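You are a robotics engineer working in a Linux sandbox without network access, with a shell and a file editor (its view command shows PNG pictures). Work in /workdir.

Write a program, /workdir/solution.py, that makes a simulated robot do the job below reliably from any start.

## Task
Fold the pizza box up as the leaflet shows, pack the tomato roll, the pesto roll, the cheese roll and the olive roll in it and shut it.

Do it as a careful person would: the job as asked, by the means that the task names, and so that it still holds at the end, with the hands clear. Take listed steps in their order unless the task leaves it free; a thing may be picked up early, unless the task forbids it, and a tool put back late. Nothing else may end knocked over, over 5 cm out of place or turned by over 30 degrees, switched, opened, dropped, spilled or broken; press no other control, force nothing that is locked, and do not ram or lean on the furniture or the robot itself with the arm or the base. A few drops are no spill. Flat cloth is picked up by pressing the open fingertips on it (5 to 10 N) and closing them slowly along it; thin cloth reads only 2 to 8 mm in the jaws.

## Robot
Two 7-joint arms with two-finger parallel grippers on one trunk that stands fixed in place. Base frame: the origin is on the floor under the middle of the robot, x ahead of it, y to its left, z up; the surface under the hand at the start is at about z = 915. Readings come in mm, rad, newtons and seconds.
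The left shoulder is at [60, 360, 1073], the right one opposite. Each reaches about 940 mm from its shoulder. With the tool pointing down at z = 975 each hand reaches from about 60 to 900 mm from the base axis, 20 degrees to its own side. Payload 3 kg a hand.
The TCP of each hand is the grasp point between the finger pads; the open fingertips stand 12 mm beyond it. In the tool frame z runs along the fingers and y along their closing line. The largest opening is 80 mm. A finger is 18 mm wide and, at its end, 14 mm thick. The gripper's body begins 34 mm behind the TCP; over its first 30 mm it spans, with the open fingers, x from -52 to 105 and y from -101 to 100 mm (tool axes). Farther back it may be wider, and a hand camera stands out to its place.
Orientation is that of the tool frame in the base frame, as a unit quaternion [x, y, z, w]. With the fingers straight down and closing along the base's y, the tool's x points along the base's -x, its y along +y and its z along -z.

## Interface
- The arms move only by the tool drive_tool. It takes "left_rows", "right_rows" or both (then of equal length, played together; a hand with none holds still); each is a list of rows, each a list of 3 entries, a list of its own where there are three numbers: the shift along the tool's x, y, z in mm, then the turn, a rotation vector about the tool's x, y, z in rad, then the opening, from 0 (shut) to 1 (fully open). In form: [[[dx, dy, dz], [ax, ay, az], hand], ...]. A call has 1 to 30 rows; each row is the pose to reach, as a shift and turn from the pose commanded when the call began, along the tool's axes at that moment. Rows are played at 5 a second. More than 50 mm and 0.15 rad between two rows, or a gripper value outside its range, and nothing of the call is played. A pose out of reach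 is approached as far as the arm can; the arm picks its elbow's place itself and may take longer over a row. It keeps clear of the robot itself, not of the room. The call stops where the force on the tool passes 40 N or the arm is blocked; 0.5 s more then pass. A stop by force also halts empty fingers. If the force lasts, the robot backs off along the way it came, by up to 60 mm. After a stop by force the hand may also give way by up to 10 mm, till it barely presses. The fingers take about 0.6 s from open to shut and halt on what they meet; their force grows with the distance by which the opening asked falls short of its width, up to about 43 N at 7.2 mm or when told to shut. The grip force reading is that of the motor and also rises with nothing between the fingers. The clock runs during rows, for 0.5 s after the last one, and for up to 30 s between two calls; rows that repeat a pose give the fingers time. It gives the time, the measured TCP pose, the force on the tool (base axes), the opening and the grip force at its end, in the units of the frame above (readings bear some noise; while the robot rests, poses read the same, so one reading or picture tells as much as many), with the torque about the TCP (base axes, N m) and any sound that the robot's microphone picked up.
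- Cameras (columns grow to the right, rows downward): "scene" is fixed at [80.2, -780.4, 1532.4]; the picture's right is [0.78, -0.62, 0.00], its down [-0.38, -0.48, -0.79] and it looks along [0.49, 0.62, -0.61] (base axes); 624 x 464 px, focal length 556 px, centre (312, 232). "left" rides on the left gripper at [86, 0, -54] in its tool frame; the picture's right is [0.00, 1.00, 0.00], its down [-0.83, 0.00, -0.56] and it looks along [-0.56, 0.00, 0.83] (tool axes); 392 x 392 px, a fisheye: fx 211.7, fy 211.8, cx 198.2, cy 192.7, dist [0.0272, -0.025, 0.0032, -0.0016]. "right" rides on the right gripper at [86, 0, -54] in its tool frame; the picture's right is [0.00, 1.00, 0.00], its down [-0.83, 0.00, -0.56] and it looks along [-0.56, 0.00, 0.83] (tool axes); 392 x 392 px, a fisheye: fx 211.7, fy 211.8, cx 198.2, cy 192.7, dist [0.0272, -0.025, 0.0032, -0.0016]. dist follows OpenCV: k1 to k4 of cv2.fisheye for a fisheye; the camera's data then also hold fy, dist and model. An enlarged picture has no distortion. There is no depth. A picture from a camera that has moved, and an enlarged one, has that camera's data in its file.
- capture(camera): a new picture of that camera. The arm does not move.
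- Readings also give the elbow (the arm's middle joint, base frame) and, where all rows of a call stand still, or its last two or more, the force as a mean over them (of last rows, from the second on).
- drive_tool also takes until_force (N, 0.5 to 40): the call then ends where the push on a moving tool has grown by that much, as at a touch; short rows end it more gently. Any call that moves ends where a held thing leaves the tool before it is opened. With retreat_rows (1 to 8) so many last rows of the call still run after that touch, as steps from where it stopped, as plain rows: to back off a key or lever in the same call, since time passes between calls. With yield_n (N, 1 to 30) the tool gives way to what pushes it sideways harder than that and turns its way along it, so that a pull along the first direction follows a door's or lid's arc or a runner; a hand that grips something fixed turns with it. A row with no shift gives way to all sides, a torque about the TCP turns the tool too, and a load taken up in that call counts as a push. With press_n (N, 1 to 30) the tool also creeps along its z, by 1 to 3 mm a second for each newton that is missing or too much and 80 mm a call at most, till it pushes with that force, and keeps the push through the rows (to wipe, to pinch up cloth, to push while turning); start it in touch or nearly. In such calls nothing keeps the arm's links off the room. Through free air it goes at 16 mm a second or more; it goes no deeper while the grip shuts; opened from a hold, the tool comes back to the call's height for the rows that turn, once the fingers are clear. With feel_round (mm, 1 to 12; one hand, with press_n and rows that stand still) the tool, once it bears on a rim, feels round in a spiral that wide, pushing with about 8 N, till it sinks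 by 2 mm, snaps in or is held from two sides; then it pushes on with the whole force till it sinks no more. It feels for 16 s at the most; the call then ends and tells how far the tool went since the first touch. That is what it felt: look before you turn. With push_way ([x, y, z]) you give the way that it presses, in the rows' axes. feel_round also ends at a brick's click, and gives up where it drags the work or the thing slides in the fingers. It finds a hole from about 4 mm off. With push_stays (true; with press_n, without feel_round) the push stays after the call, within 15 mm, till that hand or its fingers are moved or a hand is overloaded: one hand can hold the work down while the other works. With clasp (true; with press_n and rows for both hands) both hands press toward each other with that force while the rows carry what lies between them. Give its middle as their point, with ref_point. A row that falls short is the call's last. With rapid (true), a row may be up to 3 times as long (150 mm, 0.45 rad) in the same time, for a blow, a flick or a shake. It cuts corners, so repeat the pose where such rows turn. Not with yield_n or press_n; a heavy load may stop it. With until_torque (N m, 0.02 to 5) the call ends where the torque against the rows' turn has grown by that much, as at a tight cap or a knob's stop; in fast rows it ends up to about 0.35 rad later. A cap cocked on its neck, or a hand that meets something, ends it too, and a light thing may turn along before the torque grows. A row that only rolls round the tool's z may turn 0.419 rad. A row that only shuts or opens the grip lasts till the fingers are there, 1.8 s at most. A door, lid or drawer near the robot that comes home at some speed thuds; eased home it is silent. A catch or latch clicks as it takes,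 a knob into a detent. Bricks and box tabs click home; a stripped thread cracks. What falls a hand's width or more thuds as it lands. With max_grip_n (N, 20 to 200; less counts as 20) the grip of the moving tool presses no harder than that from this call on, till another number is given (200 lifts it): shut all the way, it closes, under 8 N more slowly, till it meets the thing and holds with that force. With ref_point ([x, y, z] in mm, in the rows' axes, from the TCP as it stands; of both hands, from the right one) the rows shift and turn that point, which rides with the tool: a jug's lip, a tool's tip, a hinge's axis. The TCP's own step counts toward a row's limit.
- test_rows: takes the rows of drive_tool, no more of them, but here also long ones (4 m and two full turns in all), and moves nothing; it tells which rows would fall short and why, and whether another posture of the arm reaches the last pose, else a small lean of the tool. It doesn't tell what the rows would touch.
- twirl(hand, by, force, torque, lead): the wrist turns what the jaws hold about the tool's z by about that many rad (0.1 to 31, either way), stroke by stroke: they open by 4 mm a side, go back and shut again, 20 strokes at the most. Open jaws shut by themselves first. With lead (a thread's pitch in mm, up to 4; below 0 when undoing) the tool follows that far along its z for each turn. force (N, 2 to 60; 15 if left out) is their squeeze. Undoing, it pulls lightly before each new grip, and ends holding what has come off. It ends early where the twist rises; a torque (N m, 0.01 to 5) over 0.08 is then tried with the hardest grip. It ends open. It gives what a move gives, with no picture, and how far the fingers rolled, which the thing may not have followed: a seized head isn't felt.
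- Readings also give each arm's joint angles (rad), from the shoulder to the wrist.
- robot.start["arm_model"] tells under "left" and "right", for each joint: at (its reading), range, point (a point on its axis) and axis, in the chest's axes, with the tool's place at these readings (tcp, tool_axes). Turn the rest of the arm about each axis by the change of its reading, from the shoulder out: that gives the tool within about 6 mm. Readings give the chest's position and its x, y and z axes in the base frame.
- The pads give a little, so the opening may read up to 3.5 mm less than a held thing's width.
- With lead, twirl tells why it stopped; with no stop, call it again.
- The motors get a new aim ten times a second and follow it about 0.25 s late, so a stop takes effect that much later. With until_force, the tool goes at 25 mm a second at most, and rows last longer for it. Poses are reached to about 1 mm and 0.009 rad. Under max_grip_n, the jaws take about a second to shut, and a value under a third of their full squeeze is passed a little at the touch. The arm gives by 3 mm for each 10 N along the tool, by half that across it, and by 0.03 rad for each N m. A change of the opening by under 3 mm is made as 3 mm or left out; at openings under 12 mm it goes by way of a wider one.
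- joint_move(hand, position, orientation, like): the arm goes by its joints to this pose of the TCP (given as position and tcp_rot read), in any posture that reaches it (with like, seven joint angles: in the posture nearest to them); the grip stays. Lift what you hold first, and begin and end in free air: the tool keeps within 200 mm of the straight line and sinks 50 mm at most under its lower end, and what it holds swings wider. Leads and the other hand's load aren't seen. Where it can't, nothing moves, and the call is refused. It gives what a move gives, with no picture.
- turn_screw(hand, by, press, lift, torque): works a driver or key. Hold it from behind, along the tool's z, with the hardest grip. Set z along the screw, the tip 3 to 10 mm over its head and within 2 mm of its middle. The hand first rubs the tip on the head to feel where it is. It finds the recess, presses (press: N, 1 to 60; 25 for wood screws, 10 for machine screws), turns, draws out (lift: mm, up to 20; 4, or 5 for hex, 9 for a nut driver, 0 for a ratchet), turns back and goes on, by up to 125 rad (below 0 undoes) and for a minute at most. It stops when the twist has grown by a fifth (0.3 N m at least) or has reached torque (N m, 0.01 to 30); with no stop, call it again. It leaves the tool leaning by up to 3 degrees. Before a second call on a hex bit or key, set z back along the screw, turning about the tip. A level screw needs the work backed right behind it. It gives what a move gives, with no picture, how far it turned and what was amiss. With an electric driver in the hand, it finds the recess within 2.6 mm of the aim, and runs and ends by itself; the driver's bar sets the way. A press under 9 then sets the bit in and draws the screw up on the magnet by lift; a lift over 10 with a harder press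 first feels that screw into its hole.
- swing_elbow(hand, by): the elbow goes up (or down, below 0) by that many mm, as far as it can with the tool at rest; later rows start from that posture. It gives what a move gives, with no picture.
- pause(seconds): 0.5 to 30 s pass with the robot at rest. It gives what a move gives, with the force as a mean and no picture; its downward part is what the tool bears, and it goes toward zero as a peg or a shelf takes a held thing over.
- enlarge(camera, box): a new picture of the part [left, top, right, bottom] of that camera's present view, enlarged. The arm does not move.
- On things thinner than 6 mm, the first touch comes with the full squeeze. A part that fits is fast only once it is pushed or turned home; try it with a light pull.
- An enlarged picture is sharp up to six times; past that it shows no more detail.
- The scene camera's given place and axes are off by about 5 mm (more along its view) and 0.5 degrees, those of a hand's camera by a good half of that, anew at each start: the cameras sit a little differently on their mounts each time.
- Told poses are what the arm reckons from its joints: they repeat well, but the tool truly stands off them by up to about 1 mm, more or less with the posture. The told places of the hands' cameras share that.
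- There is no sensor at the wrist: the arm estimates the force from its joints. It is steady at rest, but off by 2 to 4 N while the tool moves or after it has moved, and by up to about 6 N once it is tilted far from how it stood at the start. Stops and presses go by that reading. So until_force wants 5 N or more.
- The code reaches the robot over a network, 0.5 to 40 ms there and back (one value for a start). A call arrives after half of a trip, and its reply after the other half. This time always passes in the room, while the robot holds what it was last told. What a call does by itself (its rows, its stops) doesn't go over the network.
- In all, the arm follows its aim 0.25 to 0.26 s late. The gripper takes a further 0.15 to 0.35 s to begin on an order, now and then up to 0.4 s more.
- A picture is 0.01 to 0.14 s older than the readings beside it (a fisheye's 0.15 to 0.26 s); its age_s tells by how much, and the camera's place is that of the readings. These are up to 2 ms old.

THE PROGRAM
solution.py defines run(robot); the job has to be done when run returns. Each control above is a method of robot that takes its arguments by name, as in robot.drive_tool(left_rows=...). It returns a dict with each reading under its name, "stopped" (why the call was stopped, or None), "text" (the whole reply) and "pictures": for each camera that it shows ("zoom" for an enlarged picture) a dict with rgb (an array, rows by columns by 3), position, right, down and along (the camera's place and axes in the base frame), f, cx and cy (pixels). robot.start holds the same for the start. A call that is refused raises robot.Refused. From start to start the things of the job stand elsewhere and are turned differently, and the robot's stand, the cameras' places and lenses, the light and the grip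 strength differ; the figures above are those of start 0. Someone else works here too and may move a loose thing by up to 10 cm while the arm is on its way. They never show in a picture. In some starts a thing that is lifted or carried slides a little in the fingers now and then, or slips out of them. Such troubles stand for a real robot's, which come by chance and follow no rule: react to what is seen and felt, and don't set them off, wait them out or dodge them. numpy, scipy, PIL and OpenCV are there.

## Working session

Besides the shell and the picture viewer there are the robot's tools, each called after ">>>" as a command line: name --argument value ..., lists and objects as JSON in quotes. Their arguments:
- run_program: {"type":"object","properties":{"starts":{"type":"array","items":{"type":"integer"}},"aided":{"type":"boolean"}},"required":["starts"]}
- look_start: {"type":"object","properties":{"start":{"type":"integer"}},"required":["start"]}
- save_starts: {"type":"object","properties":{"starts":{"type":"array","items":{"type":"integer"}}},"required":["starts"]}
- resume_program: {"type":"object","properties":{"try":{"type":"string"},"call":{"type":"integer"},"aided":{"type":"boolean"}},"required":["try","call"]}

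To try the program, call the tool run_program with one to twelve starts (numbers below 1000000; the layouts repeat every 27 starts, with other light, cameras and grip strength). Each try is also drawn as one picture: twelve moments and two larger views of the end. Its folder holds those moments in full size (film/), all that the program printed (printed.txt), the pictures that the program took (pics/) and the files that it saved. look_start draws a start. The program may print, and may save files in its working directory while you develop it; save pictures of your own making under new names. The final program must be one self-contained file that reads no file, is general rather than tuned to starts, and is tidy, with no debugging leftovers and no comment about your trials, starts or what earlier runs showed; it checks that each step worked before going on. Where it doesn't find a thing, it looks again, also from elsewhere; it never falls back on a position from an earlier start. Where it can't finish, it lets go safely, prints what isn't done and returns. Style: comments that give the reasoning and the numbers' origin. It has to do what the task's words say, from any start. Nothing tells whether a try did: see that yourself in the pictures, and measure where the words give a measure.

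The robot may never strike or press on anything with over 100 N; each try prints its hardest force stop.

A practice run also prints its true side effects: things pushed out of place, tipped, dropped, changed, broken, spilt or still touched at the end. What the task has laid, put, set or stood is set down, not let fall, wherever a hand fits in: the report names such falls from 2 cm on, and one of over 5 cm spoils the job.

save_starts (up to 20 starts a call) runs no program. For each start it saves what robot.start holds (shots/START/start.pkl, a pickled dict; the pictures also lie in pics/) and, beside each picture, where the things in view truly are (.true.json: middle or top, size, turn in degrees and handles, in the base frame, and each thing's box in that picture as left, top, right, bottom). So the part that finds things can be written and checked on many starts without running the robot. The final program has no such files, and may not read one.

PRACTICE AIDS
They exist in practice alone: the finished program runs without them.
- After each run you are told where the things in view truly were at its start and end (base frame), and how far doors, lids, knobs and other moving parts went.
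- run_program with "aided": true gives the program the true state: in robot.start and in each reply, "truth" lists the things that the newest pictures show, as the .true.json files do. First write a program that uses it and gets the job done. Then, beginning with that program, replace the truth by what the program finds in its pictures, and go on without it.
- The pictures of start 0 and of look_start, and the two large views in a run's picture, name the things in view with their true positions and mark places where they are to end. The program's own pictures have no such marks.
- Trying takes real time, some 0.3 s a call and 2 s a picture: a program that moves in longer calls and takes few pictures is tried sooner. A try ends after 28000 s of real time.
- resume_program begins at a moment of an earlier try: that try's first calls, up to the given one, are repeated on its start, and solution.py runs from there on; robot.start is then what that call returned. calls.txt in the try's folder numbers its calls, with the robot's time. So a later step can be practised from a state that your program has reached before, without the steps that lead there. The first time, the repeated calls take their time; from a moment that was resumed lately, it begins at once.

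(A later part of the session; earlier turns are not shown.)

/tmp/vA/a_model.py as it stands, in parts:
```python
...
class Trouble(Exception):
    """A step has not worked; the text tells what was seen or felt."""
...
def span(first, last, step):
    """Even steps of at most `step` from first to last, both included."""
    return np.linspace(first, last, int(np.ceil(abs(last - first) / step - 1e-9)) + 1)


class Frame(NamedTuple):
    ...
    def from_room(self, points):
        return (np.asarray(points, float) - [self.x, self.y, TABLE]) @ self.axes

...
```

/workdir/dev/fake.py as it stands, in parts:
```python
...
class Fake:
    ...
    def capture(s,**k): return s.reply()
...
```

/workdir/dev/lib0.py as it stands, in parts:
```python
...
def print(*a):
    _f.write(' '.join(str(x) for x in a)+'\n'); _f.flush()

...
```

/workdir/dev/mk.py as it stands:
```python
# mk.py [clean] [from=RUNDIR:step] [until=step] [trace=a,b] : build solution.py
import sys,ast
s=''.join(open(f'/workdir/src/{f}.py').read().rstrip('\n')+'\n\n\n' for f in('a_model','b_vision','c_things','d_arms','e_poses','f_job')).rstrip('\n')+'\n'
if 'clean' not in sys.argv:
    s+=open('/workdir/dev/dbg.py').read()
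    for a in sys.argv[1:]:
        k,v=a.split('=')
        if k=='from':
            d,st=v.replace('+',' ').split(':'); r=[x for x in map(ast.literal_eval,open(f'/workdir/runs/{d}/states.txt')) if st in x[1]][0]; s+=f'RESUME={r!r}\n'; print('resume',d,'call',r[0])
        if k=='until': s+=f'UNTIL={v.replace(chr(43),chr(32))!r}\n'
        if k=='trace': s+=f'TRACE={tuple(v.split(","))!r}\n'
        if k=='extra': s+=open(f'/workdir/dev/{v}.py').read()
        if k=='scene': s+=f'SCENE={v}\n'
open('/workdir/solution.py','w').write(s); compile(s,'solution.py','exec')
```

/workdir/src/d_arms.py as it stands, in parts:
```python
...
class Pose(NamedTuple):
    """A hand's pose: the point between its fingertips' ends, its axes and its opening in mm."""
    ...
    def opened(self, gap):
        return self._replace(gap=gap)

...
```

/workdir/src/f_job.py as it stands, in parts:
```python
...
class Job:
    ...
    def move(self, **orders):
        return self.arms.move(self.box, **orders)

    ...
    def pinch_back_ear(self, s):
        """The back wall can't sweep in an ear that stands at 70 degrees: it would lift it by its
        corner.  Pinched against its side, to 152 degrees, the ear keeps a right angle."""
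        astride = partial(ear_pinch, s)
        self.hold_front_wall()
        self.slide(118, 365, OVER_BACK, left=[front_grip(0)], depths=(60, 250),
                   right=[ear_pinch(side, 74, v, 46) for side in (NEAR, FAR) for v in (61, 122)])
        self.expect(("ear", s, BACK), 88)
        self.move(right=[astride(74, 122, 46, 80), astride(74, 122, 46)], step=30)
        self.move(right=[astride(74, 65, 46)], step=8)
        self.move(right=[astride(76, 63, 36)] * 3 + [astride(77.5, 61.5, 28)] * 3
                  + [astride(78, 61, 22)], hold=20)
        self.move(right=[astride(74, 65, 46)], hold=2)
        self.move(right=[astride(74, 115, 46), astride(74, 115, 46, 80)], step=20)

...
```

```bash
cd /workdir && cat src/b_vision.py | sed -n 1,140p
```

```text
# -------------------------------------------------------------------------------- vision
# Hue is (log G/R, log B/G), counted from that of the gripper's white body, which is in every
# hand picture.  It hardly changes with the light: card reads (-0.3, -0.52) and the wooden counter
# (-0.5, -1.05).  Only in deep shade, where card is lit by other card, its hue is deeper.

CARD_HUE, SHADE_HUE, HUE_SPREAD = (-0.30, -0.52), (-0.10, -0.18), (0.14, 0.16)
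MOUNT_ERROR = np.array([3, 3, 5, 0.3, 0.3, 0.3])    # mm and degrees, from the task


class Camera(NamedTuple):
    white: np.ndarray    # the colour that it gives the gripper's body in the start's free light
    mount: np.ndarray    # shift and turn by which it sits off its told place, in its own axes

    @classmethod
    def of(cls, picture):
        return cls(np.median(picture["rgb"][365:385, 170:230].reshape(-1, 3), axis=0), np.zeros(6))


class View:
    """A picture of a hand camera."""

    def __init__(self, picture, camera):
        self.lens, (self.white, self.mount) = picture, camera
        self.rgb = picture["rgb"].astype(np.float32)
        self.told_axes = np.column_stack([picture[k] for k in ("right", "down", "along")])

    def place(self, mount=None):
        mount = self.mount if mount is None else mount
        return (self.lens["position"] + self.told_axes @ mount[:3],
                self.told_axes @ turn(mount[3:], 1))

    def project(self, points, mount=None):
        position, axes = self.place(mount)
        seen = (points - position) @ axes
        off_axis = np.minimum(np.arctan2(np.hypot(seen[..., 0], seen[..., 1]), seen[..., 2]), 1.6)
        radius = off_axis * np.polyval([*self.lens["dist"][::-1], 1], off_axis ** 2)
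        return (unit(seen[..., :2]) * radius[..., None] * [self.lens["f"], self.lens["fy"]]
                + [self.lens["cx"], self.lens["cy"]])

    def shows(self, pixels):
        """Whether pixels are inside the lens's circle, and above or between the open fingers."""
        x, y = pixels[..., 0], pixels[..., 1]
        inside = np.hypot(x - self.lens["cx"], y - self.lens["cy"]) < 212
        lowest = np.where(np.abs(x - self.lens["cx"]) < 48, 280, 243)
        return inside & (x > 6) & (x < 385) & (y > 6) & (y < lowest)

    def colour(self, pixels):
        grid = pixels.reshape(len(pixels), -1, 2).astype(np.float32)
        return cv2.remap(self.rgb, grid, None, cv2.INTER_LINEAR).reshape(*pixels.shape[:-1], 3)

    def hue(self, rgb):
        return np.diff(np.log(rgb + 2) - np.log(self.white + 2), axis=-1)

    def cardness(self, rgb):
        shade = np.interp(rgb[..., :1] / self.white[0], [0.2, 0.35], [1, 0])
        off = (self.hue(rgb) - CARD_HUE - shade * SHADE_HUE) / HUE_SPREAD
        return np.exp(-0.5 * (off ** 2).sum(-1))

    @cached_property
    def evidence(self):
        """For each pixel, 1 for card, -1 for anything else and 0 where it is hidden."""
        pixels = np.stack(np.meshgrid(*map(np.arange, self.rgb.shape[1::-1])), -1)
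        card = self.cardness(cv2.blur(self.rgb, (3, 3)))
        return np.minimum(card / 0.35 - 1, 1) * self.shows(pixels)

    def cover(self, frame, angles):
        """How many more pixels of card than of anything else the box would cover."""
        shape = self.project(frame.to_room(rim_points(angles)[0]))
        return (self.evidence * shadow_of(shape, self.evidence.shape)).sum()

    def from_above(self, frame, us, vs, z):
        """The level plane at height z, resampled on a grid: colours, and where it is seen."""
        grid = np.stack([*np.meshgrid(us, vs, indexing="ij"), np.full((len(us), len(vs)), z)], -1)
        pixels = self.project(frame.to_room(grid))
        return self.colour(pixels), self.shows(pixels)


def shadow_of(pixels, shape):
    """Mask of what the box covers, from its rim points' pixels."""
    mask = np.zeros(shape, np.uint8)
    ends = np.cumsum([len(rim[0]) for rim in RIMS.values()])[:-1]
    for outline in np.split(np.round(pixels * 8).astype(np.int32), ends):
        cv2.fillPoly(mask, [outline], 1, shift=3)
    return mask


class Contour:
    """The box's outer contour as a view should show it, matched to the edges it does show."""

    def __init__(self, view, frame, angles, search):
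        points, along, normal = rim_points(angles)
        pixels = view.project(frame.to_room(points))
        tangent = unit(view.project(frame.to_room(points + along)) - pixels)
        out = tangent[:, ::-1] * [1, -1]
        mask = shadow_of(pixels, view.rgb.shape[:2])

        def covered(where):
            x, y = np.clip(np.round(where).astype(int), 0, len(mask) - 1).T
            return mask[y, x].astype(int)

        outward = covered(pixels - 3 * out) - covered(pixels + 3 * out)
        self.index = np.flatnonzero((outward != 0) & view.shows(pixels))
        self.view, self.out = view, (out * outward[:, None])[self.index]
        # Of the card's two faces, the one that stands farther out makes the contour.
        bulge = (view.project(frame.to_room(points + normal)) - pixels)[self.index]
        self.face = MID * np.sign((bulge * self.out).sum(1))[:, None]
        self.edge = self.pixels(frame, points, normal)
        self.clear = np.zeros(len(self.index), bool)
        if len(self.index):
            self.match(tangent[self.index], search)

    def pixels(self, frame, points, normal, mount=None):
        on_face = points[self.index] + self.face * normal[self.index]
        return self.view.project(frame.to_room(on_face), mount)

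    def match(self, tangent, search):
        """Across the contour, take the steepest change that has card inside and none outside."""
        steps = np.arange(-search - 3, search + 3.1, 0.5)
        lines = self.edge[:, None] + steps[:, None] * self.out[:, None]
        rgb = np.mean([self.view.colour(lines + k * tangent[:, None]) for k in span(-2, 2, 1)], 0)
        card = self.view.cardness((rgb[:, :-2] + rgb[:, 1:-1] + rgb[:, 2:]) / 3)
        contrast = np.clip(card[:, :-10] - card[:, 10:], 0, 1)
        slope = np.linalg.norm(np.sqrt(rgb[:, 7:-5]) - np.sqrt(rgb[:, 5:-7]), axis=-1)
        score = contrast * slope
        best = np.clip(score.argmax(1), 1, score.shape[1] - 2)
        rows = np.arange(len(best))[:, None]
        near = best[:, None] + [-1, 0, 1]
        weight = score[rows, near] ** 2 + 1e-9
        self.edge = self.edge + self.out * ((steps[6:-6][near] * weight).sum(1)
                                            / weight.sum(1))[:, None]
        self.clear = contrast[rows[:, 0], best] > 0.3

    def misses(self, frame, points, normal, mount=None):
        """Pixels by which the model stands off the clear edges."""
        off = self.pixels(frame, points, normal, mount) - self.edge
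        return (off * self.out).sum(1)[self.clear]


class Fit(NamedTuple):
    frame: Frame
```

```bash
cd /workdir && for d in runs/0[5-8]*; do [ -f $d/printed.txt ] && n=$(grep -c "folded, packed" $d/printed.txt) && m=$(grep -E "no longer|been moved|come up empty|held thing" $d/printed.txt | cut -c1-70 | tr '\n' ';') && [ -n "$m" ] && echo "$d $n $m"; done; echo; grep -l "folded, packed" runs/*/printed.txt | sed 's/.*start//;s/\/.*//' | sort -n | tr '\n' ' '
```

```text
runs/054_start7 1 pack the pesto roll: the fingers have come up empty;pack the cheese roll: the fingers have come up empty;pack the cheese roll: the fingers have come up empty;
runs/077_start5 1 pack the cheese roll: the roll is no longer where it was;
runs/080_start28 1 pack the tomato roll: the roll is no longer where it was;
runs/080_start37 1 pack the pesto roll: the roll is no longer where it was;
runs/080_start39 1 pack the pesto roll: the roll is no longer where it was;
runs/082_start30 1 pack the pesto roll: the fingers have come up empty;
runs/082_start40 1 pack the pesto roll: the fingers have come up empty;
runs/086_start58 1 pack the pesto roll: the roll is no longer where it was;
runs/086_start60 1 pack the pesto roll: the roll is no longer where it was;
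runs/086_start62 1 pack the tomato roll: the roll is no longer where it was;

1 2 3 4 5 6 7 7 8 9 12 13 14 15 16 17 18 19 20 21 22 23 24 25 26 27 28 29 30 31 33 34 35 36 37 38 39 40 42 55 57 58 60 62 65 66 
```

```bash
cd /workdir && sed -i 's/self.slide(118, 365, OVER_BACK, left/self.slide(118, 480, OVER_BACK, left/' src/f_job.py && cat > dev/slip.py <<'E'

# ---- injected slips (development only)
_cr = Job.carry_roll; _k = [0]
def _carry(self, hand, source, target):
    k = _k[0]; _k[0] += 1
    rng = np.random.default_rng(int(abs(self.robot.start['right_position'][0]) * 10) + k)
    if k not in (1, 4): return _cr(self, hand, source, target)
    v_slip = rng.uniform(-175, -45)
    def carried(part):
        spot = (source.tip + part * (target.tip - source.tip))[:2]
        return Pose(np.r_[spot, np.interp(np.abs(spot).max(), [135, 165], [68, 42])], source.axes, source.gap)
    f = float(np.clip((v_slip - source.tip[1]) / (target.tip[1] - source.tip[1]), 0, 1))
    way = [carried(p) for p in span(0, f, 0.1)] if f > 0 else [carried(0)]
    self.move(**{hand: way[:1]}, step=15); self.move(**{hand: way}, step=30)
    self.move(**{hand: [way[-1].opened(57)]}, hold=8)
    self.robot.capture(camera='scene'); self.robot.capture(camera=hand)
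    print('SLIP at', way[-1].tip.round(), [(n[:3], self.box.from_room(t['centre']).round().tolist(), t.get('tilt')) for n, t in self.robot.T.items() if n.endswith(' roll')])
    raise Trouble('held thing left the tool (injected)')
Job.carry_roll = _carry
E
python3 dev/mk.py extra=slip
```

```text
(no output)
```

>>> run_program --starts '[21,8,20,6,15,3]' --aided true

```text
start 21: the program ran to its end; ended at 732 s after 406 calls; force stops 0; side effects: pizza roll was dropped, not set down; pesto roll was let fall 5 cm into its place; picture: runs/089_start21/film.png
truly, at the start (base frame, mm): pizza box middle [703.0, -195.0, 916.0], turned 174.0 degrees; tomato roll middle [698.0, 83.0, 929.0], turned -94.0 degrees; pizza box inside top [703.0, -196.0, 918.0], turned 174.0 degrees; pesto roll middle [704.0, 166.0, 929.0], turned -24.0 degrees; cheese roll middle [615.0, 88.0, 929.0], turned 46.0 degrees; olive roll middle [620.0, 172.0, 929.0], turned 116.0 degrees; pizza box right back ear middle [581.0, -297.0, 916.0], turned to 0.0 degrees (shut 90.0, open 0.0); pizza box right side middle [593.0, -182.0, 916.0], turned to 0.0 degrees (shut 90.0, open 0.0); small baking tin middle [659.0, 127.0, 920.0], turned -94.0 degrees; kitchen scale tare button middle [826.0, 277.0, 934.0], slid to -0.0 (shut 0.0, open 2.0); pizza box back wall middle [690.0, -310.0, 916.0], turned to -0.0 degrees (shut 90.0, open 0.0); pizza box right lid wing middle [578.0, -412.0, 916.0], turned to 0.0 degrees (shut 90.0, open 0.0); pizza box right front ear middle [606.0, -66.0, 916.0], turned to -0.0 degrees (shut 90.0, open 0.0); toaster browning dial middle [827.0, 110.0, 953.0], turned to 100.0 degrees (shut 0.0, open 250.0); pizza box lid middle [678.0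, -419.0, 916.0], turned to 0.0 degrees (shut 90.0, open 0.0); pizza box front wall middle [715.0, -79.0, 916.0], turned to -0.0 degrees (shut 90.0, open 0.0)
truly, at the end (base frame, mm): pizza box middle [642.0, -109.0, 916.0], turned 179.0 degrees; pizza box inside top [642.0, -111.0, 918.0], turned 179.0 degrees; olive roll middle [676.0, -145.0, 928.0], turned 160.0 degrees; pizza box wall top middle [644.0, -21.0, 965.0], turned to 86.9 degrees (shut 90.0, open 0.0); pizza box front wall middle [644.0, -17.0, 941.0], turned to 89.4 degrees (shut 90.0, open 0.0); pizza box inner wall middle [644.0, -25.0, 941.0], turned to 92.2 degrees (shut 90.0, open 0.0); pizza box lid flap middle [644.0, -29.0, 942.0], turned to 86.2 degrees (shut 90.0, open 0.0); small baking tin middle [659.0, 127.0, 920.0], turned -94.0 degrees; pizza box lid middle [642.0, -116.0, 963.0], turned to 93.5 degrees (shut 90.0, open 0.0); pizza box right lid wing middle [560.0, -112.0, 944.0], turned to 90.4 degrees (shut 90.0, open 0.0); pizza box right side middle [555.0, -107.0, 941.0], turned to 89.3 degrees (shut 90.0, open 0.0); pizza box back wall middle [640.0, -202.0, 941.0], turned to 87.4 degrees (shut 90.0, open 0.0); pizza box left side middle [729.0, -111.0, 941.0], turned to 89.4 degrees (shut 90.0, open 0.0); toaster browning dial middle [827.0, 110.0, 953.0], turned to 100.0 degrees (shut 0.0, open 250.0); pizza box left back ear middle [700.0, -199.0, 941.0], turned to 89.5 degrees (shut 90.0, open 0.0); toaster lever middle [936.0, 140.0, 1041.0], slid to -0.0 (shut 0.0, open 76.0)
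truly, parts that move: pizza box right back ear turns from 90 (shut) to 0 (open) degrees: 0 at the start, 0 to 152.8 on the way, 89.5 at the end; pizza box right side turns from 90 (shut) to 0 (open) degrees: 0 at the start, -0.1 to 99.2 on the way, 89.3 at the end; kitchen scale tare button slides from 0 (shut) to 2 (open) mm: -0 at the start, -0 to -0 on the way, -0 at the end; pizza box back wall turns from 90 (shut) to 0 (open) degrees: -0 at the start, -2.7 to 90.5 on the way, 87.4 at the end; pizza box right lid wing turns from 90 (shut) to 0 (open) degrees: 0 at the start, -0.2 to 157.7 on the way, 90.4 at the end; pizza box right front ear turns from 90 (shut) to 0 (open) degrees: -0 at the start, -0 to 124.1 on the way, 89.6 at the end; toaster browning dial turns from 0 (shut) to 250 (open) degrees: 100 at the start, 100 to 100 on the way, 100 at the end; pizza box lid turns from 90 (shut) to 0 (open) degrees: 0 at the start, -3.4 to 93.5 on the way, 93.5 at the end
SLIP at [-46. -59.  68.] [('tom', [32.0, 31.0, 13.0], 0), ('pes', [-44.0, -58.0, 13.0], 0), ('che', [-10.0, -219.0, 14.0], 0), ('oli', [9.0, -284.0, 14.0], 0)]
pack the pesto roll: held thing left the tool (injected)
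The box is folded, packed and shut.

start 8: the program ran to its end; ended at 929 s after 565 calls; force stops 0; side effects: none; picture: runs/089_start8/film.png
truly, at the start (base frame, mm): pizza box middle [728.0, -338.0, 916.0], turned -165.0 degrees; tomato roll middle [745.0, -30.0, 929.0], turned -95.0 degrees; pizza box inside top [729.0, -340.0, 918.0], turned -165.0 degrees; pesto roll middle [752.0, 54.0, 929.0], turned -25.0 degrees; cheese roll middle [661.0, -23.0, 929.0], turned 45.0 degrees; olive roll middle [668.0, 61.0, 929.0], turned 115.0 degrees; pizza box right side middle [621.0, -367.0, 916.0], turned to 0.0 degrees (shut 90.0, open 0.0); pizza box right front ear middle [591.0, -253.0, 916.0], turned to -0.0 degrees (shut 90.0, open 0.0); small baking tin middle [706.0, 16.0, 920.0], turned -95.0 degrees; pizza box right back ear middle [652.0, -478.0, 916.0], turned to 0.0 degrees (shut 90.0, open 0.0); pizza box front wall middle [698.0, -226.0, 916.0], turned to -0.0 degrees (shut 90.0, open 0.0); pizza box wall top middle [691.0, -200.0, 916.0], turned to -0.0 degrees (shut 90.0, open 0.0); pizza box inner wall middle [684.0, -174.0, 916.0], turned to 0.0 degrees (shut 90.0, open 0.0); pizza box back wall middle [758.0, -450.0, 916.0], turned to -0.0 degrees (shut 90.0, open 0.0); toaster browning dial middle [877.0, 10.0, 953.0], turned to 100.0 degrees (shut 0.0, open 250.0); pizza box right lid wing middle [691.0, -586.0, 916.0], turned to 0.0 degrees (shut 90.0, open 0.0)
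truly, at the end (base frame, mm): pizza box middle [645.0, -224.0, 916.0], turned 180.0 degrees; tomato roll middle [613.0, -257.0, 928.0], turned -138.0 degrees; pizza box inside top [645.0, -226.0, 918.0], turned 180.0 degrees; pesto roll middle [651.0, -205.0, 928.0], turned 31.0 degrees; cheese roll middle [589.0, -176.0, 928.0], turned 85.0 degrees; olive roll middle [618.0, -193.0, 948.0], turned 169.0 degrees; pizza box lid flap middle [643.0, -503.0, 1054.0], turned to 56.3 degrees (shut 90.0, open 0.0); cracker box flap middle [758.0, -760.0, 1125.0], turned to -0.0 degrees (shut 0.0, open 190.0); pizza box right lid wing middle [562.0, -422.0, 1006.0], turned to 90.7 degrees (shut 90.0, open 0.0); pizza box lid middle [643.0, -429.0, 989.0], turned to -1.0 degrees (shut 90.0, open 0.0); cracker box middle [758.0, -764.0, 1020.0], turned -180.0 degrees; pizza box left lid wing middle [725.0, -423.0, 1006.0], turned to 90.3 degrees (shut 90.0, open 0.0); sugar box flap middle [723.0, -935.0, 1085.0], turned to -0.0 degrees (shut 0.0, open 190.0); small baking tin middle [704.0, 32.0, 920.0], turned -94.0 degrees; pizza box back wall middle [644.0, -336.0, 930.0], turned to 33.0 degrees (shut 90.0, open 0.0); pizza box right back ear middle [584.0, -314.0, 941.0], turned to 85.9 degrees (shut 90.0, open 0.0)
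truly, parts that move: pizza box right side turns from 90 (shut) to 0 (open) degrees: 0 at the start, -0.5 to 100.4 on the way, 88.9 at the end; pizza box right front ear turns from 90 (shut) to 0 (open) degrees: -0 at the start, -0 to 124.1 on the way, 89.6 at the end; pizza box right back ear turns from 90 (shut) to 0 (open) degrees: 0 at the start, 0 to 150.3 on the way, 85.9 at the end; pizza box front wall turns from 90 (shut) to 0 (open) degrees: -0 at the start, -0 to 90.6 on the way, 89.4 at the end; pizza box wall top turns from 90 (shut) to 0 (open) degrees: -0 at the start, -0.4 to 98.1 on the way, 86.6 at the end; pizza box inner wall turns from 90 (shut) to 0 (open) degrees: 0 at the start, -0.5 to 106.8 on the way, 92.6 at the end; pizza box back wall turns from 90 (shut) to 0 (open) degrees: -0 at the start, -2.9 to 33.3 on the way, 33 at the end; toaster browning dial turns from 0 (shut) to 250 (open) degrees: 100 at the start, 100 to 100 on the way, 100 at the end
start the front wall: the look shows it undone
SLIP at [ 13. -73.  68.] [('tom', [33.0, 33.0, 13.0], 0), ('pes', [11.0, -17.0, 13.0], 180), ('che', [-8.0, -213.0, 14.0], 0), ('oli', [-12.0, -296.0, 14.0], 0)]
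pack the pesto roll: held thing left the tool (injected)
pack the pesto roll: the look shows it undone
pack the cheese roll: stopped in row 5 (right hand): the force on the tool changed by as much as was asked; the commanded pose now lies on the row's line, as far along as
pack the cheese roll: stopped in row 5 (right hand): the force on the tool changed by as much as was asked; the commanded pose now lies on the row's line, as far along as
pack the cheese roll: stopped in row 5 (right hand): the force on the tool changed by as much as was asked; the commanded pose now lies on the row's line, as far along as
pack the cheese roll: stopped in row 5 (right hand): the force on the tool changed by as much as was asked; the commanded pose now lies on the row's line, as far along as
Gave up, as it has failed 4 times.  Not done: pack the cheese roll; pack the olive roll; shut the lid; push the box onto the counter

start 20: the program ran to its end; ended at 875 s after 529 calls; force stops 0; side effects: pesto roll was let fall 4 cm into its place; picture: runs/089_start20/film.png
truly, at the start (base frame, mm): pizza box middle [752.0, -278.0, 916.0], turned 180.0 degrees; tomato roll middle [758.0, 86.0, 929.0], turned -89.0 degrees; pizza box inside top [752.0, -280.0, 918.0], turned 180.0 degrees; pesto roll middle [756.0, 170.0, 929.0], turned -19.0 degrees; cheese roll middle [674.0, 84.0, 929.0], turned 51.0 degrees; olive roll middle [672.0, 168.0, 929.0], turned 121.0 degrees; small baking tin middle [715.0, 127.0, 920.0], turned -89.0 degrees; kitchen scale tare button middle [876.0, 227.0, 934.0], slid to -0.0 (shut 0.0, open 2.0); toaster browning dial middle [877.0, 60.0, 953.0], turned to 100.0 degrees (shut 0.0, open 250.0); toaster lever middle [986.0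, 90.0, 1041.0], slid to -0.0 (shut 0.0, open 76.0); pizza box right side middle [641.0, -278.0, 916.0], turned to 0.0 degrees (shut 90.0, open 0.0); pizza box right front ear middle [642.0, -160.0, 916.0], turned to -0.0 degrees (shut 90.0, open 0.0); pizza box inner wall middle [752.0, -108.0, 916.0], turned to 0.0 degrees (shut 90.0, open 0.0); kitchen scale middle [960.0, 285.0, 924.0], turned -88.0 degrees; toaster middle [1017.0, 90.0, 1010.0], turned -90.0 degrees; pizza box wall top middle [752.0, -135.0, 916.0], turned to -0.0 degrees (shut 90.0, open 0.0)
truly, at the end (base frame, mm): pizza box middle [651.0, -103.0, 916.0], turned 180.0 degrees; tomato roll middle [620.0, -140.0, 928.0], turned -133.0 degrees; pizza box inside top [651.0, -105.0, 918.0], turned 180.0 degrees; pesto roll middle [707.0, 41.0, 934.0], turned 15.0 degrees; cheese roll middle [687.0, -75.0, 928.0], turned 6.0 degrees; olive roll middle [622.0, -69.0, 928.0], turned 166.0 degrees; pizza box lid flap middle [648.0, -378.0, 1060.0], turned to 53.8 degrees (shut 90.0, open 0.0); pizza box right lid wing middle [566.0, -298.0, 1009.0], turned to 88.2 degrees (shut 90.0, open 0.0); cracker box flap middle [758.0, -711.0, 1125.0], turned to -0.0 degrees (shut 0.0, open 190.0); pizza box lid middle [649.0, -306.0, 992.0], turned to -0.5 degrees (shut 90.0, open 0.0); pizza box left lid wing middle [731.0, -299.0, 1009.0], turned to 91.1 degrees (shut 90.0, open 0.0); cracker box middle [758.0, -715.0, 1020.0], turned -180.0 degrees; pizza box back wall middle [650.0, -215.0, 930.0], turned to 34.4 degrees (shut 90.0, open 0.0); pizza box right back ear middle [590.0, -193.0, 941.0], turned to 86.2 degrees (shut 90.0, open 0.0); small baking tin middle [715.0, 127.0, 920.0], turned -89.0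 degrees; kettle switch middle [914.0, 477.0, 953.0], turned to 0.0 degrees (shut 0.0, open 14.0)
truly, parts that move: kitchen scale tare button slides from 0 (shut) to 2 (open) mm: -0 at the start, -0 to -0 on the way, -0 at the end; toaster browning dial turns from 0 (shut) to 250 (open) degrees: 100 at the start, 100 to 100 on the way, 100 at the end; toaster lever slides from 0 (shut) to 76 (open) mm: -0 at the start, -0 to -0 on the way, -0 at the end; pizza box right side turns from 90 (shut) to 0 (open) degrees: 0 at the start, 0 to 100.3 on the way, 89.1 at the end; pizza box right front ear turns from 90 (shut) to 0 (open) degrees: -0 at the start, -0 to 121.5 on the way, 89.6 at the end; pizza box inner wall turns from 90 (shut) to 0 (open) degrees: 0 at the start, 0 to 107.1 on the way, 91.1 at the end; pizza box wall top turns from 90 (shut) to 0 (open) degrees: -0 at the start, -0 to 98.3 on the way, 88.1 at the end; pizza box right back ear turns from 90 (shut) to 0 (open) degrees: 0 at the start, 0 to 151.3 on the way, 86.2 at the end
start the front wall: the look shows it undone
start the front wall: the look shows it undone
SLIP at [ -51. -103.   68.] [('tom', [31.0, 36.0, 13.0], 0), ('pes', [-52.0, -147.0, 19.0], 166), ('che', [-18.0, -190.0, 14.0], 0), ('oli', [-14.0, -273.0, 14.0], 0)]
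pack the pesto roll: held thing left the tool (injected)
pack the olive roll: no loose roll is to be seen
pack the olive roll: no loose roll is to be seen
pack the olive roll: no loose roll is to be seen
pack the olive roll: no loose roll is to be seen
Gave up, as it has failed 4 times.  Not done: pack the olive roll; shut the lid; push the box onto the counter

start 6: the program ran to its end; ended at 810 s after 471 calls; force stops 0; side effects: pizza roll was dropped, not set down; olive roll was let fall 5 cm into its place; picture: runs/089_start6/film.png
truly, at the start (base frame, mm): pizza box middle [534.0, -223.0, 916.0], turned 176.0 degrees; tomato roll middle [368.0, 130.0, 929.0], turned -180.0 degrees; pizza box inside top [534.0, -224.0, 918.0], turned 176.0 degrees; pesto roll middle [452.0, 131.0, 929.0], turned -110.0 degrees; cheese roll middle [368.0, 214.0, 929.0], turned -40.0 degrees; olive roll middle [452.0, 215.0, 929.0], turned 30.0 degrees; toaster lever middle [686.0, 90.0, 1041.0], slid to -0.0 (shut 0.0, open 76.0); pizza box front wall middle [542.0, -107.0, 916.0], turned to -0.0 degrees (shut 90.0, open 0.0); pizza box left front ear middle [653.0, -114.0, 916.0], turned to -0.0 degrees (shut 90.0, open 0.0); pizza box wall top middle [544.0, -80.0, 916.0], turned to -0.0 degrees (shut 90.0, open 0.0); pizza box left side middle [644.0, -231.0, 916.0], turned to 0.0 degrees (shut 90.0, open 0.0); pizza box inner wall middle [547.0, -53.0, 916.0], turned to 0.0 degrees (shut 90.0, open 0.0); kitchen scale tare button middle [576.0, 227.0, 934.0], slid to -0.0 (shut 0.0, open 2.0); toaster cancel button middle [580.0, 120.0, 953.0], slid to -0.0 (shut 0.0, open 2.0); kitchen scale middle [660.0, 285.0, 924.0], turned -88.0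 degrees; toaster middle [717.0, 90.0, 1010.0], turned -90.0 degrees
truly, at the end (base frame, mm): pizza box middle [377.0, -201.0, 916.0], turned 180.0 degrees; tomato roll middle [410.0, -236.0, 928.0], turned -135.0 degrees; pizza box inside top [377.0, -203.0, 918.0], turned 180.0 degrees; pesto roll middle [348.0, -237.0, 928.0], turned -88.0 degrees; cheese roll middle [410.0, -166.0, 928.0], turned -86.0 degrees; olive roll middle [348.0, -165.0, 928.0], turned 144.0 degrees; pizza box wall top middle [378.0, -113.0, 965.0], turned to 87.5 degrees (shut 90.0, open 0.0); pizza box front wall middle [378.0, -109.0, 941.0], turned to 89.4 degrees (shut 90.0, open 0.0); pizza box inner wall middle [378.0, -117.0, 941.0], turned to 91.6 degrees (shut 90.0, open 0.0); pizza box lid middle [377.0, -208.0, 963.0], turned to 93.5 degrees (shut 90.0, open 0.0); pizza box right lid wing middle [296.0, -205.0, 944.0], turned to 92.3 degrees (shut 90.0, open 0.0); pizza box right back ear middle [317.0, -289.0, 941.0], turned to 89.6 degrees (shut 90.0, open 0.0); pizza box right side middle [290.0, -201.0, 941.0], turned to 89.3 degrees (shut 90.0, open 0.0); pizza box back wall middle [376.0, -294.0, 941.0], turned to 87.5 degrees (shut 90.0, open 0.0); pizza box left side middle [464.0, -202.0, 941.0], turned to 89.4 degrees (shut 90.0, open 0.0); pizza box left back ear middle [436.0, -290.0, 941.0], turned to 89.5 degrees (shut 90.0, open 0.0)
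truly, parts that move: toaster lever slides from 0 (shut) to 76 (open) mm: -0 at the start, -0 to -0 on the way, -0 at the end; pizza box front wall turns from 90 (shut) to 0 (open) degrees: -0 at the start, -0 to 90.6 on the way, 89.4 at the end; pizza box left front ear turns from 90 (shut) to 0 (open) degrees: -0 at the start, -1.5 to 130.6 on the way, 89.6 at the end; pizza box wall top turns from 90 (shut) to 0 (open) degrees: -0 at the start, -0.1 to 98.2 on the way, 87.5 at the end; pizza box left side turns from 90 (shut) to 0 (open) degrees: 0 at the start, 0 to 135.5 on the way, 89.4 at the end; pizza box inner wall turns from 90 (shut) to 0 (open) degrees: 0 at the start, -0.2 to 109.5 on the way, 91.6 at the end; kitchen scale tare button slides from 0 (shut) to 2 (open) mm: -0 at the start, -0 to -0 on the way, -0 at the end; toaster cancel button slides from 0 (shut) to 2 (open) mm: -0 at the start, -0 to -0 on the way, -0 at the end
SLIP at [ -12. -125.   68.] [('tom', [-32.0, 33.0, 13.0], 0), ('pes', [-10.0, -125.0, 10.0], 0), ('che', [15.0, -417.0, 14.0], 0), ('oli', [-69.0, -419.0, 14.0], 0)]
pack the pesto roll: held thing left the tool (injected)
SLIP at [ 25. -64.  68.] [('tom', [-33.0, 33.0, 13.0], 0), ('pes', [29.0, 35.0, 13.0], 0), ('che', [-31.0, -34.0, 13.0], 0), ('oli', [24.0, -58.0, 13.0], 0)]
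pack the olive roll: held thing left the tool (injected)
The box is folded, packed and shut.

start 15: the program ran to its end; ended at 813 s after 492 calls; force stops 0; side effects: pizza roll was dropped, not set down; pesto roll was let fall 6 cm into its place; picture: runs/089_start15/film.png
truly, at the start (base frame, mm): pizza box middle [666.0, -5.0, 916.0], turned -174.0 degrees; tomato roll middle [723.0, 376.0, 929.0], turned -2.0 degrees; pizza box inside top [666.0, -7.0, 918.0], turned -174.0 degrees; pesto roll middle [639.0, 380.0, 929.0], turned 68.0 degrees; cheese roll middle [719.0, 292.0, 929.0], turned 138.0 degrees; olive roll middle [635.0, 296.0, 929.0], turned -152.0 degrees; pizza box right side middle [556.0, -16.0, 916.0], turned to 0.0 degrees (shut 90.0, open 0.0); pizza box right back ear middle [567.0, -131.0, 916.0], turned to 0.0 degrees (shut 90.0, open 0.0); pizza box right front ear middle [544.0, 101.0, 916.0], turned to -0.0 degrees (shut 90.0, open 0.0); pizza box back wall middle [677.0, -121.0, 916.0], turned to -0.0 degrees (shut 90.0, open 0.0); pizza box front wall middle [654.0, 110.0, 916.0], turned to -0.0 degrees (shut 90.0, open 0.0); small baking tin middle [679.0, 336.0, 920.0], turned -2.0 degrees; pizza box wall top middle [652.0, 137.0, 916.0], turned to -0.0 degrees (shut 90.0, open 0.0); pizza box right lid wing middle [588.0, -244.0, 916.0], turned to 0.0 degrees (shut 90.0, open 0.0); pizza box inner wall middle [649.0, 164.0, 916.0], turned to 0.0 degrees (shut 90.0, open 0.0); pizza box left side middle [776.0, 5.0, 916.0], turned to 0.0 degrees (shut 90.0, open 0.0)
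truly, at the end (base frame, mm): pizza box middle [622.0, -54.0, 916.0], turned -180.0 degrees; tomato roll middle [656.0, -89.0, 928.0], turned 42.0 degrees; pizza box inside top [622.0, -55.0, 918.0], turned -180.0 degrees; pesto roll middle [600.0, 112.0, 925.0], turned -62.0 degrees; cheese roll middle [590.0, -88.0, 928.0], turned 92.0 degrees; olive roll middle [656.0, -22.0, 928.0], turned 162.0 degrees; pizza box lid flap middle [623.0, -327.0, 1062.0], turned to 56.1 degrees (shut 90.0, open 0.0); cracker box flap middle [708.0, -560.0, 1125.0], turned to -0.0 degrees (shut 0.0, open 190.0); cracker box middle [708.0, -565.0, 1020.0], turned 180.0 degrees; pizza box right lid wing middle [541.0, -248.0, 1011.0], turned to 89.9 degrees (shut 90.0, open 0.0); pizza box lid middle [623.0, -256.0, 993.0], turned to -0.5 degrees (shut 90.0, open 0.0); pizza box left lid wing middle [705.0, -247.0, 1011.0], turned to 90.7 degrees (shut 90.0, open 0.0); small baking tin middle [679.0, 336.0, 920.0], turned -2.0 degrees; sugar box flap middle [673.0, -735.0, 1085.0], turned to -0.0 degrees (shut 0.0, open 190.0); sugar box middle [672.0, -739.0, 1000.0], turned 172.0 degrees; kitchen scale tare button middle [826.0, 377.0, 934.0], slid to -0.0 (shut 0.0, open 2.0)
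truly, parts that move: pizza box right side turns from 90 (shut) to 0 (open) degrees: 0 at the start, -0.7 to 100.3 on the way, 89 at the end; pizza box right back ear turns from 90 (shut) to 0 (open) degrees: 0 at the start, 0 to 153.8 on the way, 88.6 at the end; pizza box right front ear turns from 90 (shut) to 0 (open) degrees: -0 at the start, -0 to 122.8 on the way, 89.6 at the end; pizza box back wall turns from 90 (shut) to 0 (open) degrees: -0 at the start, -2.7 to 35.1 on the way, 35.1 at the end; pizza box front wall turns from 90 (shut) to 0 (open) degrees: -0 at the start, -0 to 90.7 on the way, 89.4 at the end; pizza box wall top turns from 90 (shut) to 0 (open) degrees: -0 at the start, -0.1 to 97.8 on the way, 86.7 at the end; pizza box right lid wing turns from 90 (shut) to 0 (open) degrees: 0 at the start, 0 to 156.3 on the way, 89.9 at the end; pizza box inner wall turns from 90 (shut) to 0 (open) degrees: 0 at the start, -0.2 to 108.9 on the way, 92.5 at the end
SLIP at [  19. -111.   68.] [('tom', [-32.0, 33.0, 13.0], 0), ('pes', [26.0, -167.0, 10.0], 180), ('che', [-90.0, -349.0, 14.0], 0), ('oli', [-6.0, -352.0, 14.0], 0)]
pack the pesto roll: held thing left the tool (injected)
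pack the olive roll: no loose roll is to be seen
pack the olive roll: no loose roll is to be seen
pack the olive roll: no loose roll is to be seen
pack the olive roll: no loose roll is to be seen
Gave up, as it has failed 4 times.  Not done: pack the olive roll; shut the lid; push the box onto the counter

start 3: the program ran to its end; ended at 760 s after 421 calls; force stops 0; side effects: pizza roll was dropped, not set down; pesto roll was let fall 6 cm into its place; picture: runs/089_start3/film.png
truly, at the start (base frame, mm): pizza box middle [621.0, -218.0, 916.0], turned -170.0 degrees; tomato roll middle [484.0, 189.0, 929.0], turned 70.0 degrees; pizza box inside top [621.0, -220.0, 918.0], turned -170.0 degrees; pesto roll middle [455.0, 110.0, 929.0], turned 140.0 degrees; cheese roll middle [563.0, 160.0, 929.0], turned -150.0 degrees; olive roll middle [534.0, 81.0, 929.0], turned -80.0 degrees; small baking tin middle [509.0, 135.0, 920.0], turned 70.0 degrees; pizza box right side middle [512.0, -238.0, 916.0], turned to 0.0 degrees (shut 90.0, open 0.0); pizza box right front ear middle [491.0, -122.0, 916.0], turned to -0.0 degrees (shut 90.0, open 0.0); kitchen scale tare button middle [676.0, 227.0, 934.0], slid to -0.0 (shut 0.0, open 2.0); pizza box right back ear middle [533.0, -351.0, 916.0], turned to 0.0 degrees (shut 90.0, open 0.0); toaster browning dial middle [677.0, 60.0, 953.0], turned to 100.0 degrees (shut 0.0, open 250.0); pizza box front wall middle [600.0, -104.0, 916.0], turned to -0.0 degrees (shut 90.0, open 0.0); pizza box back wall middle [641.0, -332.0, 916.0], turned to -0.0 degrees (shut 90.0, open 0.0); pizza box wall top middle [596.0, -78.0, 916.0], turned to -0.0 degrees (shut 90.0, open 0.0); toaster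 lever middle [786.0, 90.0, 1041.0], slid to -0.0 (shut 0.0, open 76.0)
truly, at the end (base frame, mm): pizza box middle [490.0, -203.0, 916.0], turned -180.0 degrees; olive roll middle [524.0, -171.0, 928.0], turned -125.0 degrees; pizza box wall top middle [490.0, -115.0, 965.0], turned to 88.2 degrees (shut 90.0, open 0.0); pizza box front wall middle [490.0, -111.0, 941.0], turned to 89.4 degrees (shut 90.0, open 0.0); pizza box inner wall middle [490.0, -118.0, 941.0], turned to 91.0 degrees (shut 90.0, open 0.0); pizza box lid middle [490.0, -210.0, 963.0], turned to 93.3 degrees (shut 90.0, open 0.0); pizza box right lid wing middle [407.0, -207.0, 945.0], turned to 88.6 degrees (shut 90.0, open 0.0); pizza box right side middle [403.0, -203.0, 941.0], turned to 89.3 degrees (shut 90.0, open 0.0); pizza box back wall middle [490.0, -296.0, 941.0], turned to 87.4 degrees (shut 90.0, open 0.0); pizza box left side middle [577.0, -203.0, 941.0], turned to 89.3 degrees (shut 90.0, open 0.0); small baking tin middle [509.0, 135.0, 920.0], turned 70.0 degrees; toaster browning dial middle [677.0, 60.0, 953.0], turned to 100.0 degrees (shut 0.0, open 250.0); toaster cancel button middle [680.0, 120.0, 953.0], slid to -0.0 (shut 0.0, open 2.0); toaster lever middle [786.0, 90.0, 1041.0], slid to -0.0 (shut 0.0, open 76.0); kitchen scale tare button middle [676.0, 227.0, 934.0], slid to -0.0 (shut 0.0, open 2.0); toaster middle [817.0, 90.0, 1010.0], turned -90.0 degrees
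truly, parts that move: pizza box right side turns from 90 (shut) to 0 (open) degrees: 0 at the start, -0.2 to 100.6 on the way, 89.3 at the end; pizza box right front ear turns from 90 (shut) to 0 (open) degrees: -0 at the start, -0 to 124.9 on the way, 89.6 at the end; kitchen scale tare button slides from 0 (shut) to 2 (open) mm: -0 at the start, -0 to -0 on the way, -0 at the end; pizza box right back ear turns from 90 (shut) to 0 (open) degrees: 0 at the start, 0 to 150.7 on the way, 89.5 at the end; toaster browning dial turns from 0 (shut) to 250 (open) degrees: 100 at the start, 100 to 100 on the way, 100 at the end; pizza box front wall turns from 90 (shut) to 0 (open) degrees: -0 at the start, -0 to 90.6 on the way, 89.4 at the end; pizza box back wall turns from 90 (shut) to 0 (open) degrees: -0 at the start, -5.3 to 90.5 on the way, 87.4 at the end; pizza box wall top turns from 90 (shut) to 0 (open) degrees: -0 at the start, -0.1 to 98 on the way, 88.2 at the end
SLIP at [ 31. -49.  68.] [('tom', [-33.0, 32.0, 13.0], 0), ('pes', [30.0, -49.0, 13.0], 0), ('che', [-85.0, -364.0, 14.0], 0), ('oli', [-56.0, -285.0, 14.0], 0)]
pack the pesto roll: held thing left the tool (injected)
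The box is folded, packed and shut.
```

```bash
cd /workdir; for s in 20 8; do echo "--- $s"; awk '/== start the front wall/,/== roll the front/' runs/089_start$s/log.txt | grep -E "fit|start_front|!!|==" | cut -c1-230; done; echo; for d in runs/086_* runs/089_*; do echo $d $(awk '/== start the front wall/,/== roll the front/' $d/log.txt | grep -oE "front:[-0-9]+/[-0-9.]*"); done
```

```text
--- 20
== start the front wall call 127 t 238
    m128 start_front_wall:1278 t240 L [  56.6 -405.8  234.2] e [-0.4 -0.3  0.2] F [ 0.4  1.5 -2. ] w 80.0 g 0.2  
    m136 start_front_wall:1284 t256 R [ 90.9 -85.8  56. ] e [0.3 0.8 0.1] F [-1.5  2.3  4. ] w 2.8 g 23.7  
    m137 start_front_wall:1285 t258 R [ 90.7 -44.1  28.9] e [0.1 0.9 0.8] F [-0.5 -1.2  1. ] w 2.8 g 22.7  
  #146 fit ok [ 673.6 -271.   177.3] share 0.58 doubt 0.6 front:4/0.2 true-est u -1.6 v 3.9 yaw -0.3 tilt 2 | inner=1 Fbe=65 Nbe=67 Nfe=67 Nside=78 top=1
!! start the front wall: the look shows it undone
    m147 start_front_wall:1278 t275 L [  57.5 -405.7  233.9] e [ 0.5 -0.2 -0.1] F [ 0.1  0.3 -0.7] w 80.0 g 0.0  
    m155 start_front_wall:1284 t291 R [ 90.3 -86.5  55.9] e [-0.3  0.1 -0. ] F [0.2 2.  4.4] w 2.8 g 23.2  
    m156 start_front_wall:1285 t294 R [ 90.4 -44.1  28.8] e [-0.2  0.9  0.7] F [0.1 0.1 4. ] w 2.8 g 22.8  
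  #165 fit ok [ 672.2 -271.9  177.2] share 0.57 doubt 0.5 front:6/4.1 true-est u -0.9 v 2.1 yaw -0.2 tilt 2 | front=4 inner=1 Fbe=65 Nbe=67 Nfe=66 Nside=78 top=1
!! start the front wall: the look shows it undone
    m166 start_front_wall:1278 t310 L [  57.8 -405.4  233.5] e [ 0.8  0.2 -0.5] F [-0.4  1.6 -0.7] w 80.0 g 0.1  
    m174 start_front_wall:1284 t326 R [ 90.8 -86.9  56.1] e [ 0.1 -0.3  0.2] F [-1.1  3.7  6.1] w 2.8 g 22.8  
    m175 start_front_wall:1285 t329 R [ 91.  -44.8  27.6] e [ 0.3  0.2 -0.5] F [-0.9 -0.2  1.3] w 2.8 g 23.1  
  #184 fit ok [ 668.8 -269.6  177. ] share 0.58 doubt 0.8 front:23/21.0 true-est u -2.3 v 2.2 yaw -0.0 tilt 2 | front=21 inner=1 Fbe=65 Nbe=67 Nfe=67 Nside=78 top=1
== roll the front wall over call 184 t 341
--- 8
== start the front wall call 153 t 288
    m154 start_front_wall:1278 t290 L [  57.8 -405.2  233.3] e [ 0.8  0.3 -0.7] F [ 0.3  0.8 -1.6] w 79.9 g 0.0  
    m162 start_front_wall:1284 t306 R [ 90.8 -87.2  55.9] e [ 0.1 -0.6 -0. ] F [ 3.9 -1.7  1.9] w 2.6 g 32.1  
    m163 start_front_wall:1285 t309 R [ 90.2 -45.7  30.4] e [-0.5 -0.7  2.3] F [ 0.2 -2.7  4.5] w 2.6 g 31.8  
  #172 fit ok [ 669.9 -300.3  179.8] share 0.55 doubt 0.6 front:8/2.4 true-est u -0.1 v 3.7 yaw -0.8 tilt 2 | front=2 inner=1 Fbe=69 Nbe=70 Nfe=68 Nside=78 top=1
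!! start the front wall: the look shows it undone
    m173 start_front_wall:1278 t326 L [  57.9 -405.6  234.6] e [ 0.9 -0.1  0.6] F [-0.   0.3 -1.1] w 79.9 g 0.1  
    m181 start_front_wall:1284 t341 R [ 90.9 -87.6  56.2] e [ 0.3 -1.   0.4] F [ 1.4 -1.4  2.7] w 2.6 g 31.9  
    m182 start_front_wall:1285 t344 R [ 90.4 -46.   27.9] e [-0.2 -1.  -0.2] F [ 0.7 -0.9  0.1] w 2.6 g 31.7  
  #191 fit ok [ 669.9 -296.9  180.3] share 0.63 doubt 0.6 front:25/22.0 true-est u 0.9 v 3.1 yaw -0.3 tilt 2 | front=22 inner=1 Fbe=69 Nbe=70 Nfe=68 Nside=78 top=1
== roll the front wall over call 191 t 356

runs/086_start42 front:23/20.9
runs/086_start55 front:25/22.4
runs/086_start57 front:24/23.0
runs/086_start58 front:24/21.7
runs/086_start60 front:25/23.2
runs/086_start62 front:23/22.0
runs/086_start65 front:25/22.6
runs/086_start66 front:24/21.6
runs/089_start15 front:25/22.5
runs/089_start20 front:4/0.2 front:6/4.1 front:23/21.0
runs/089_start21 front:25/21.7
runs/089_start3 front:24/21.6
runs/089_start6 front:24/21.5
runs/089_start8 front:8/2.4 front:25/22.0
```

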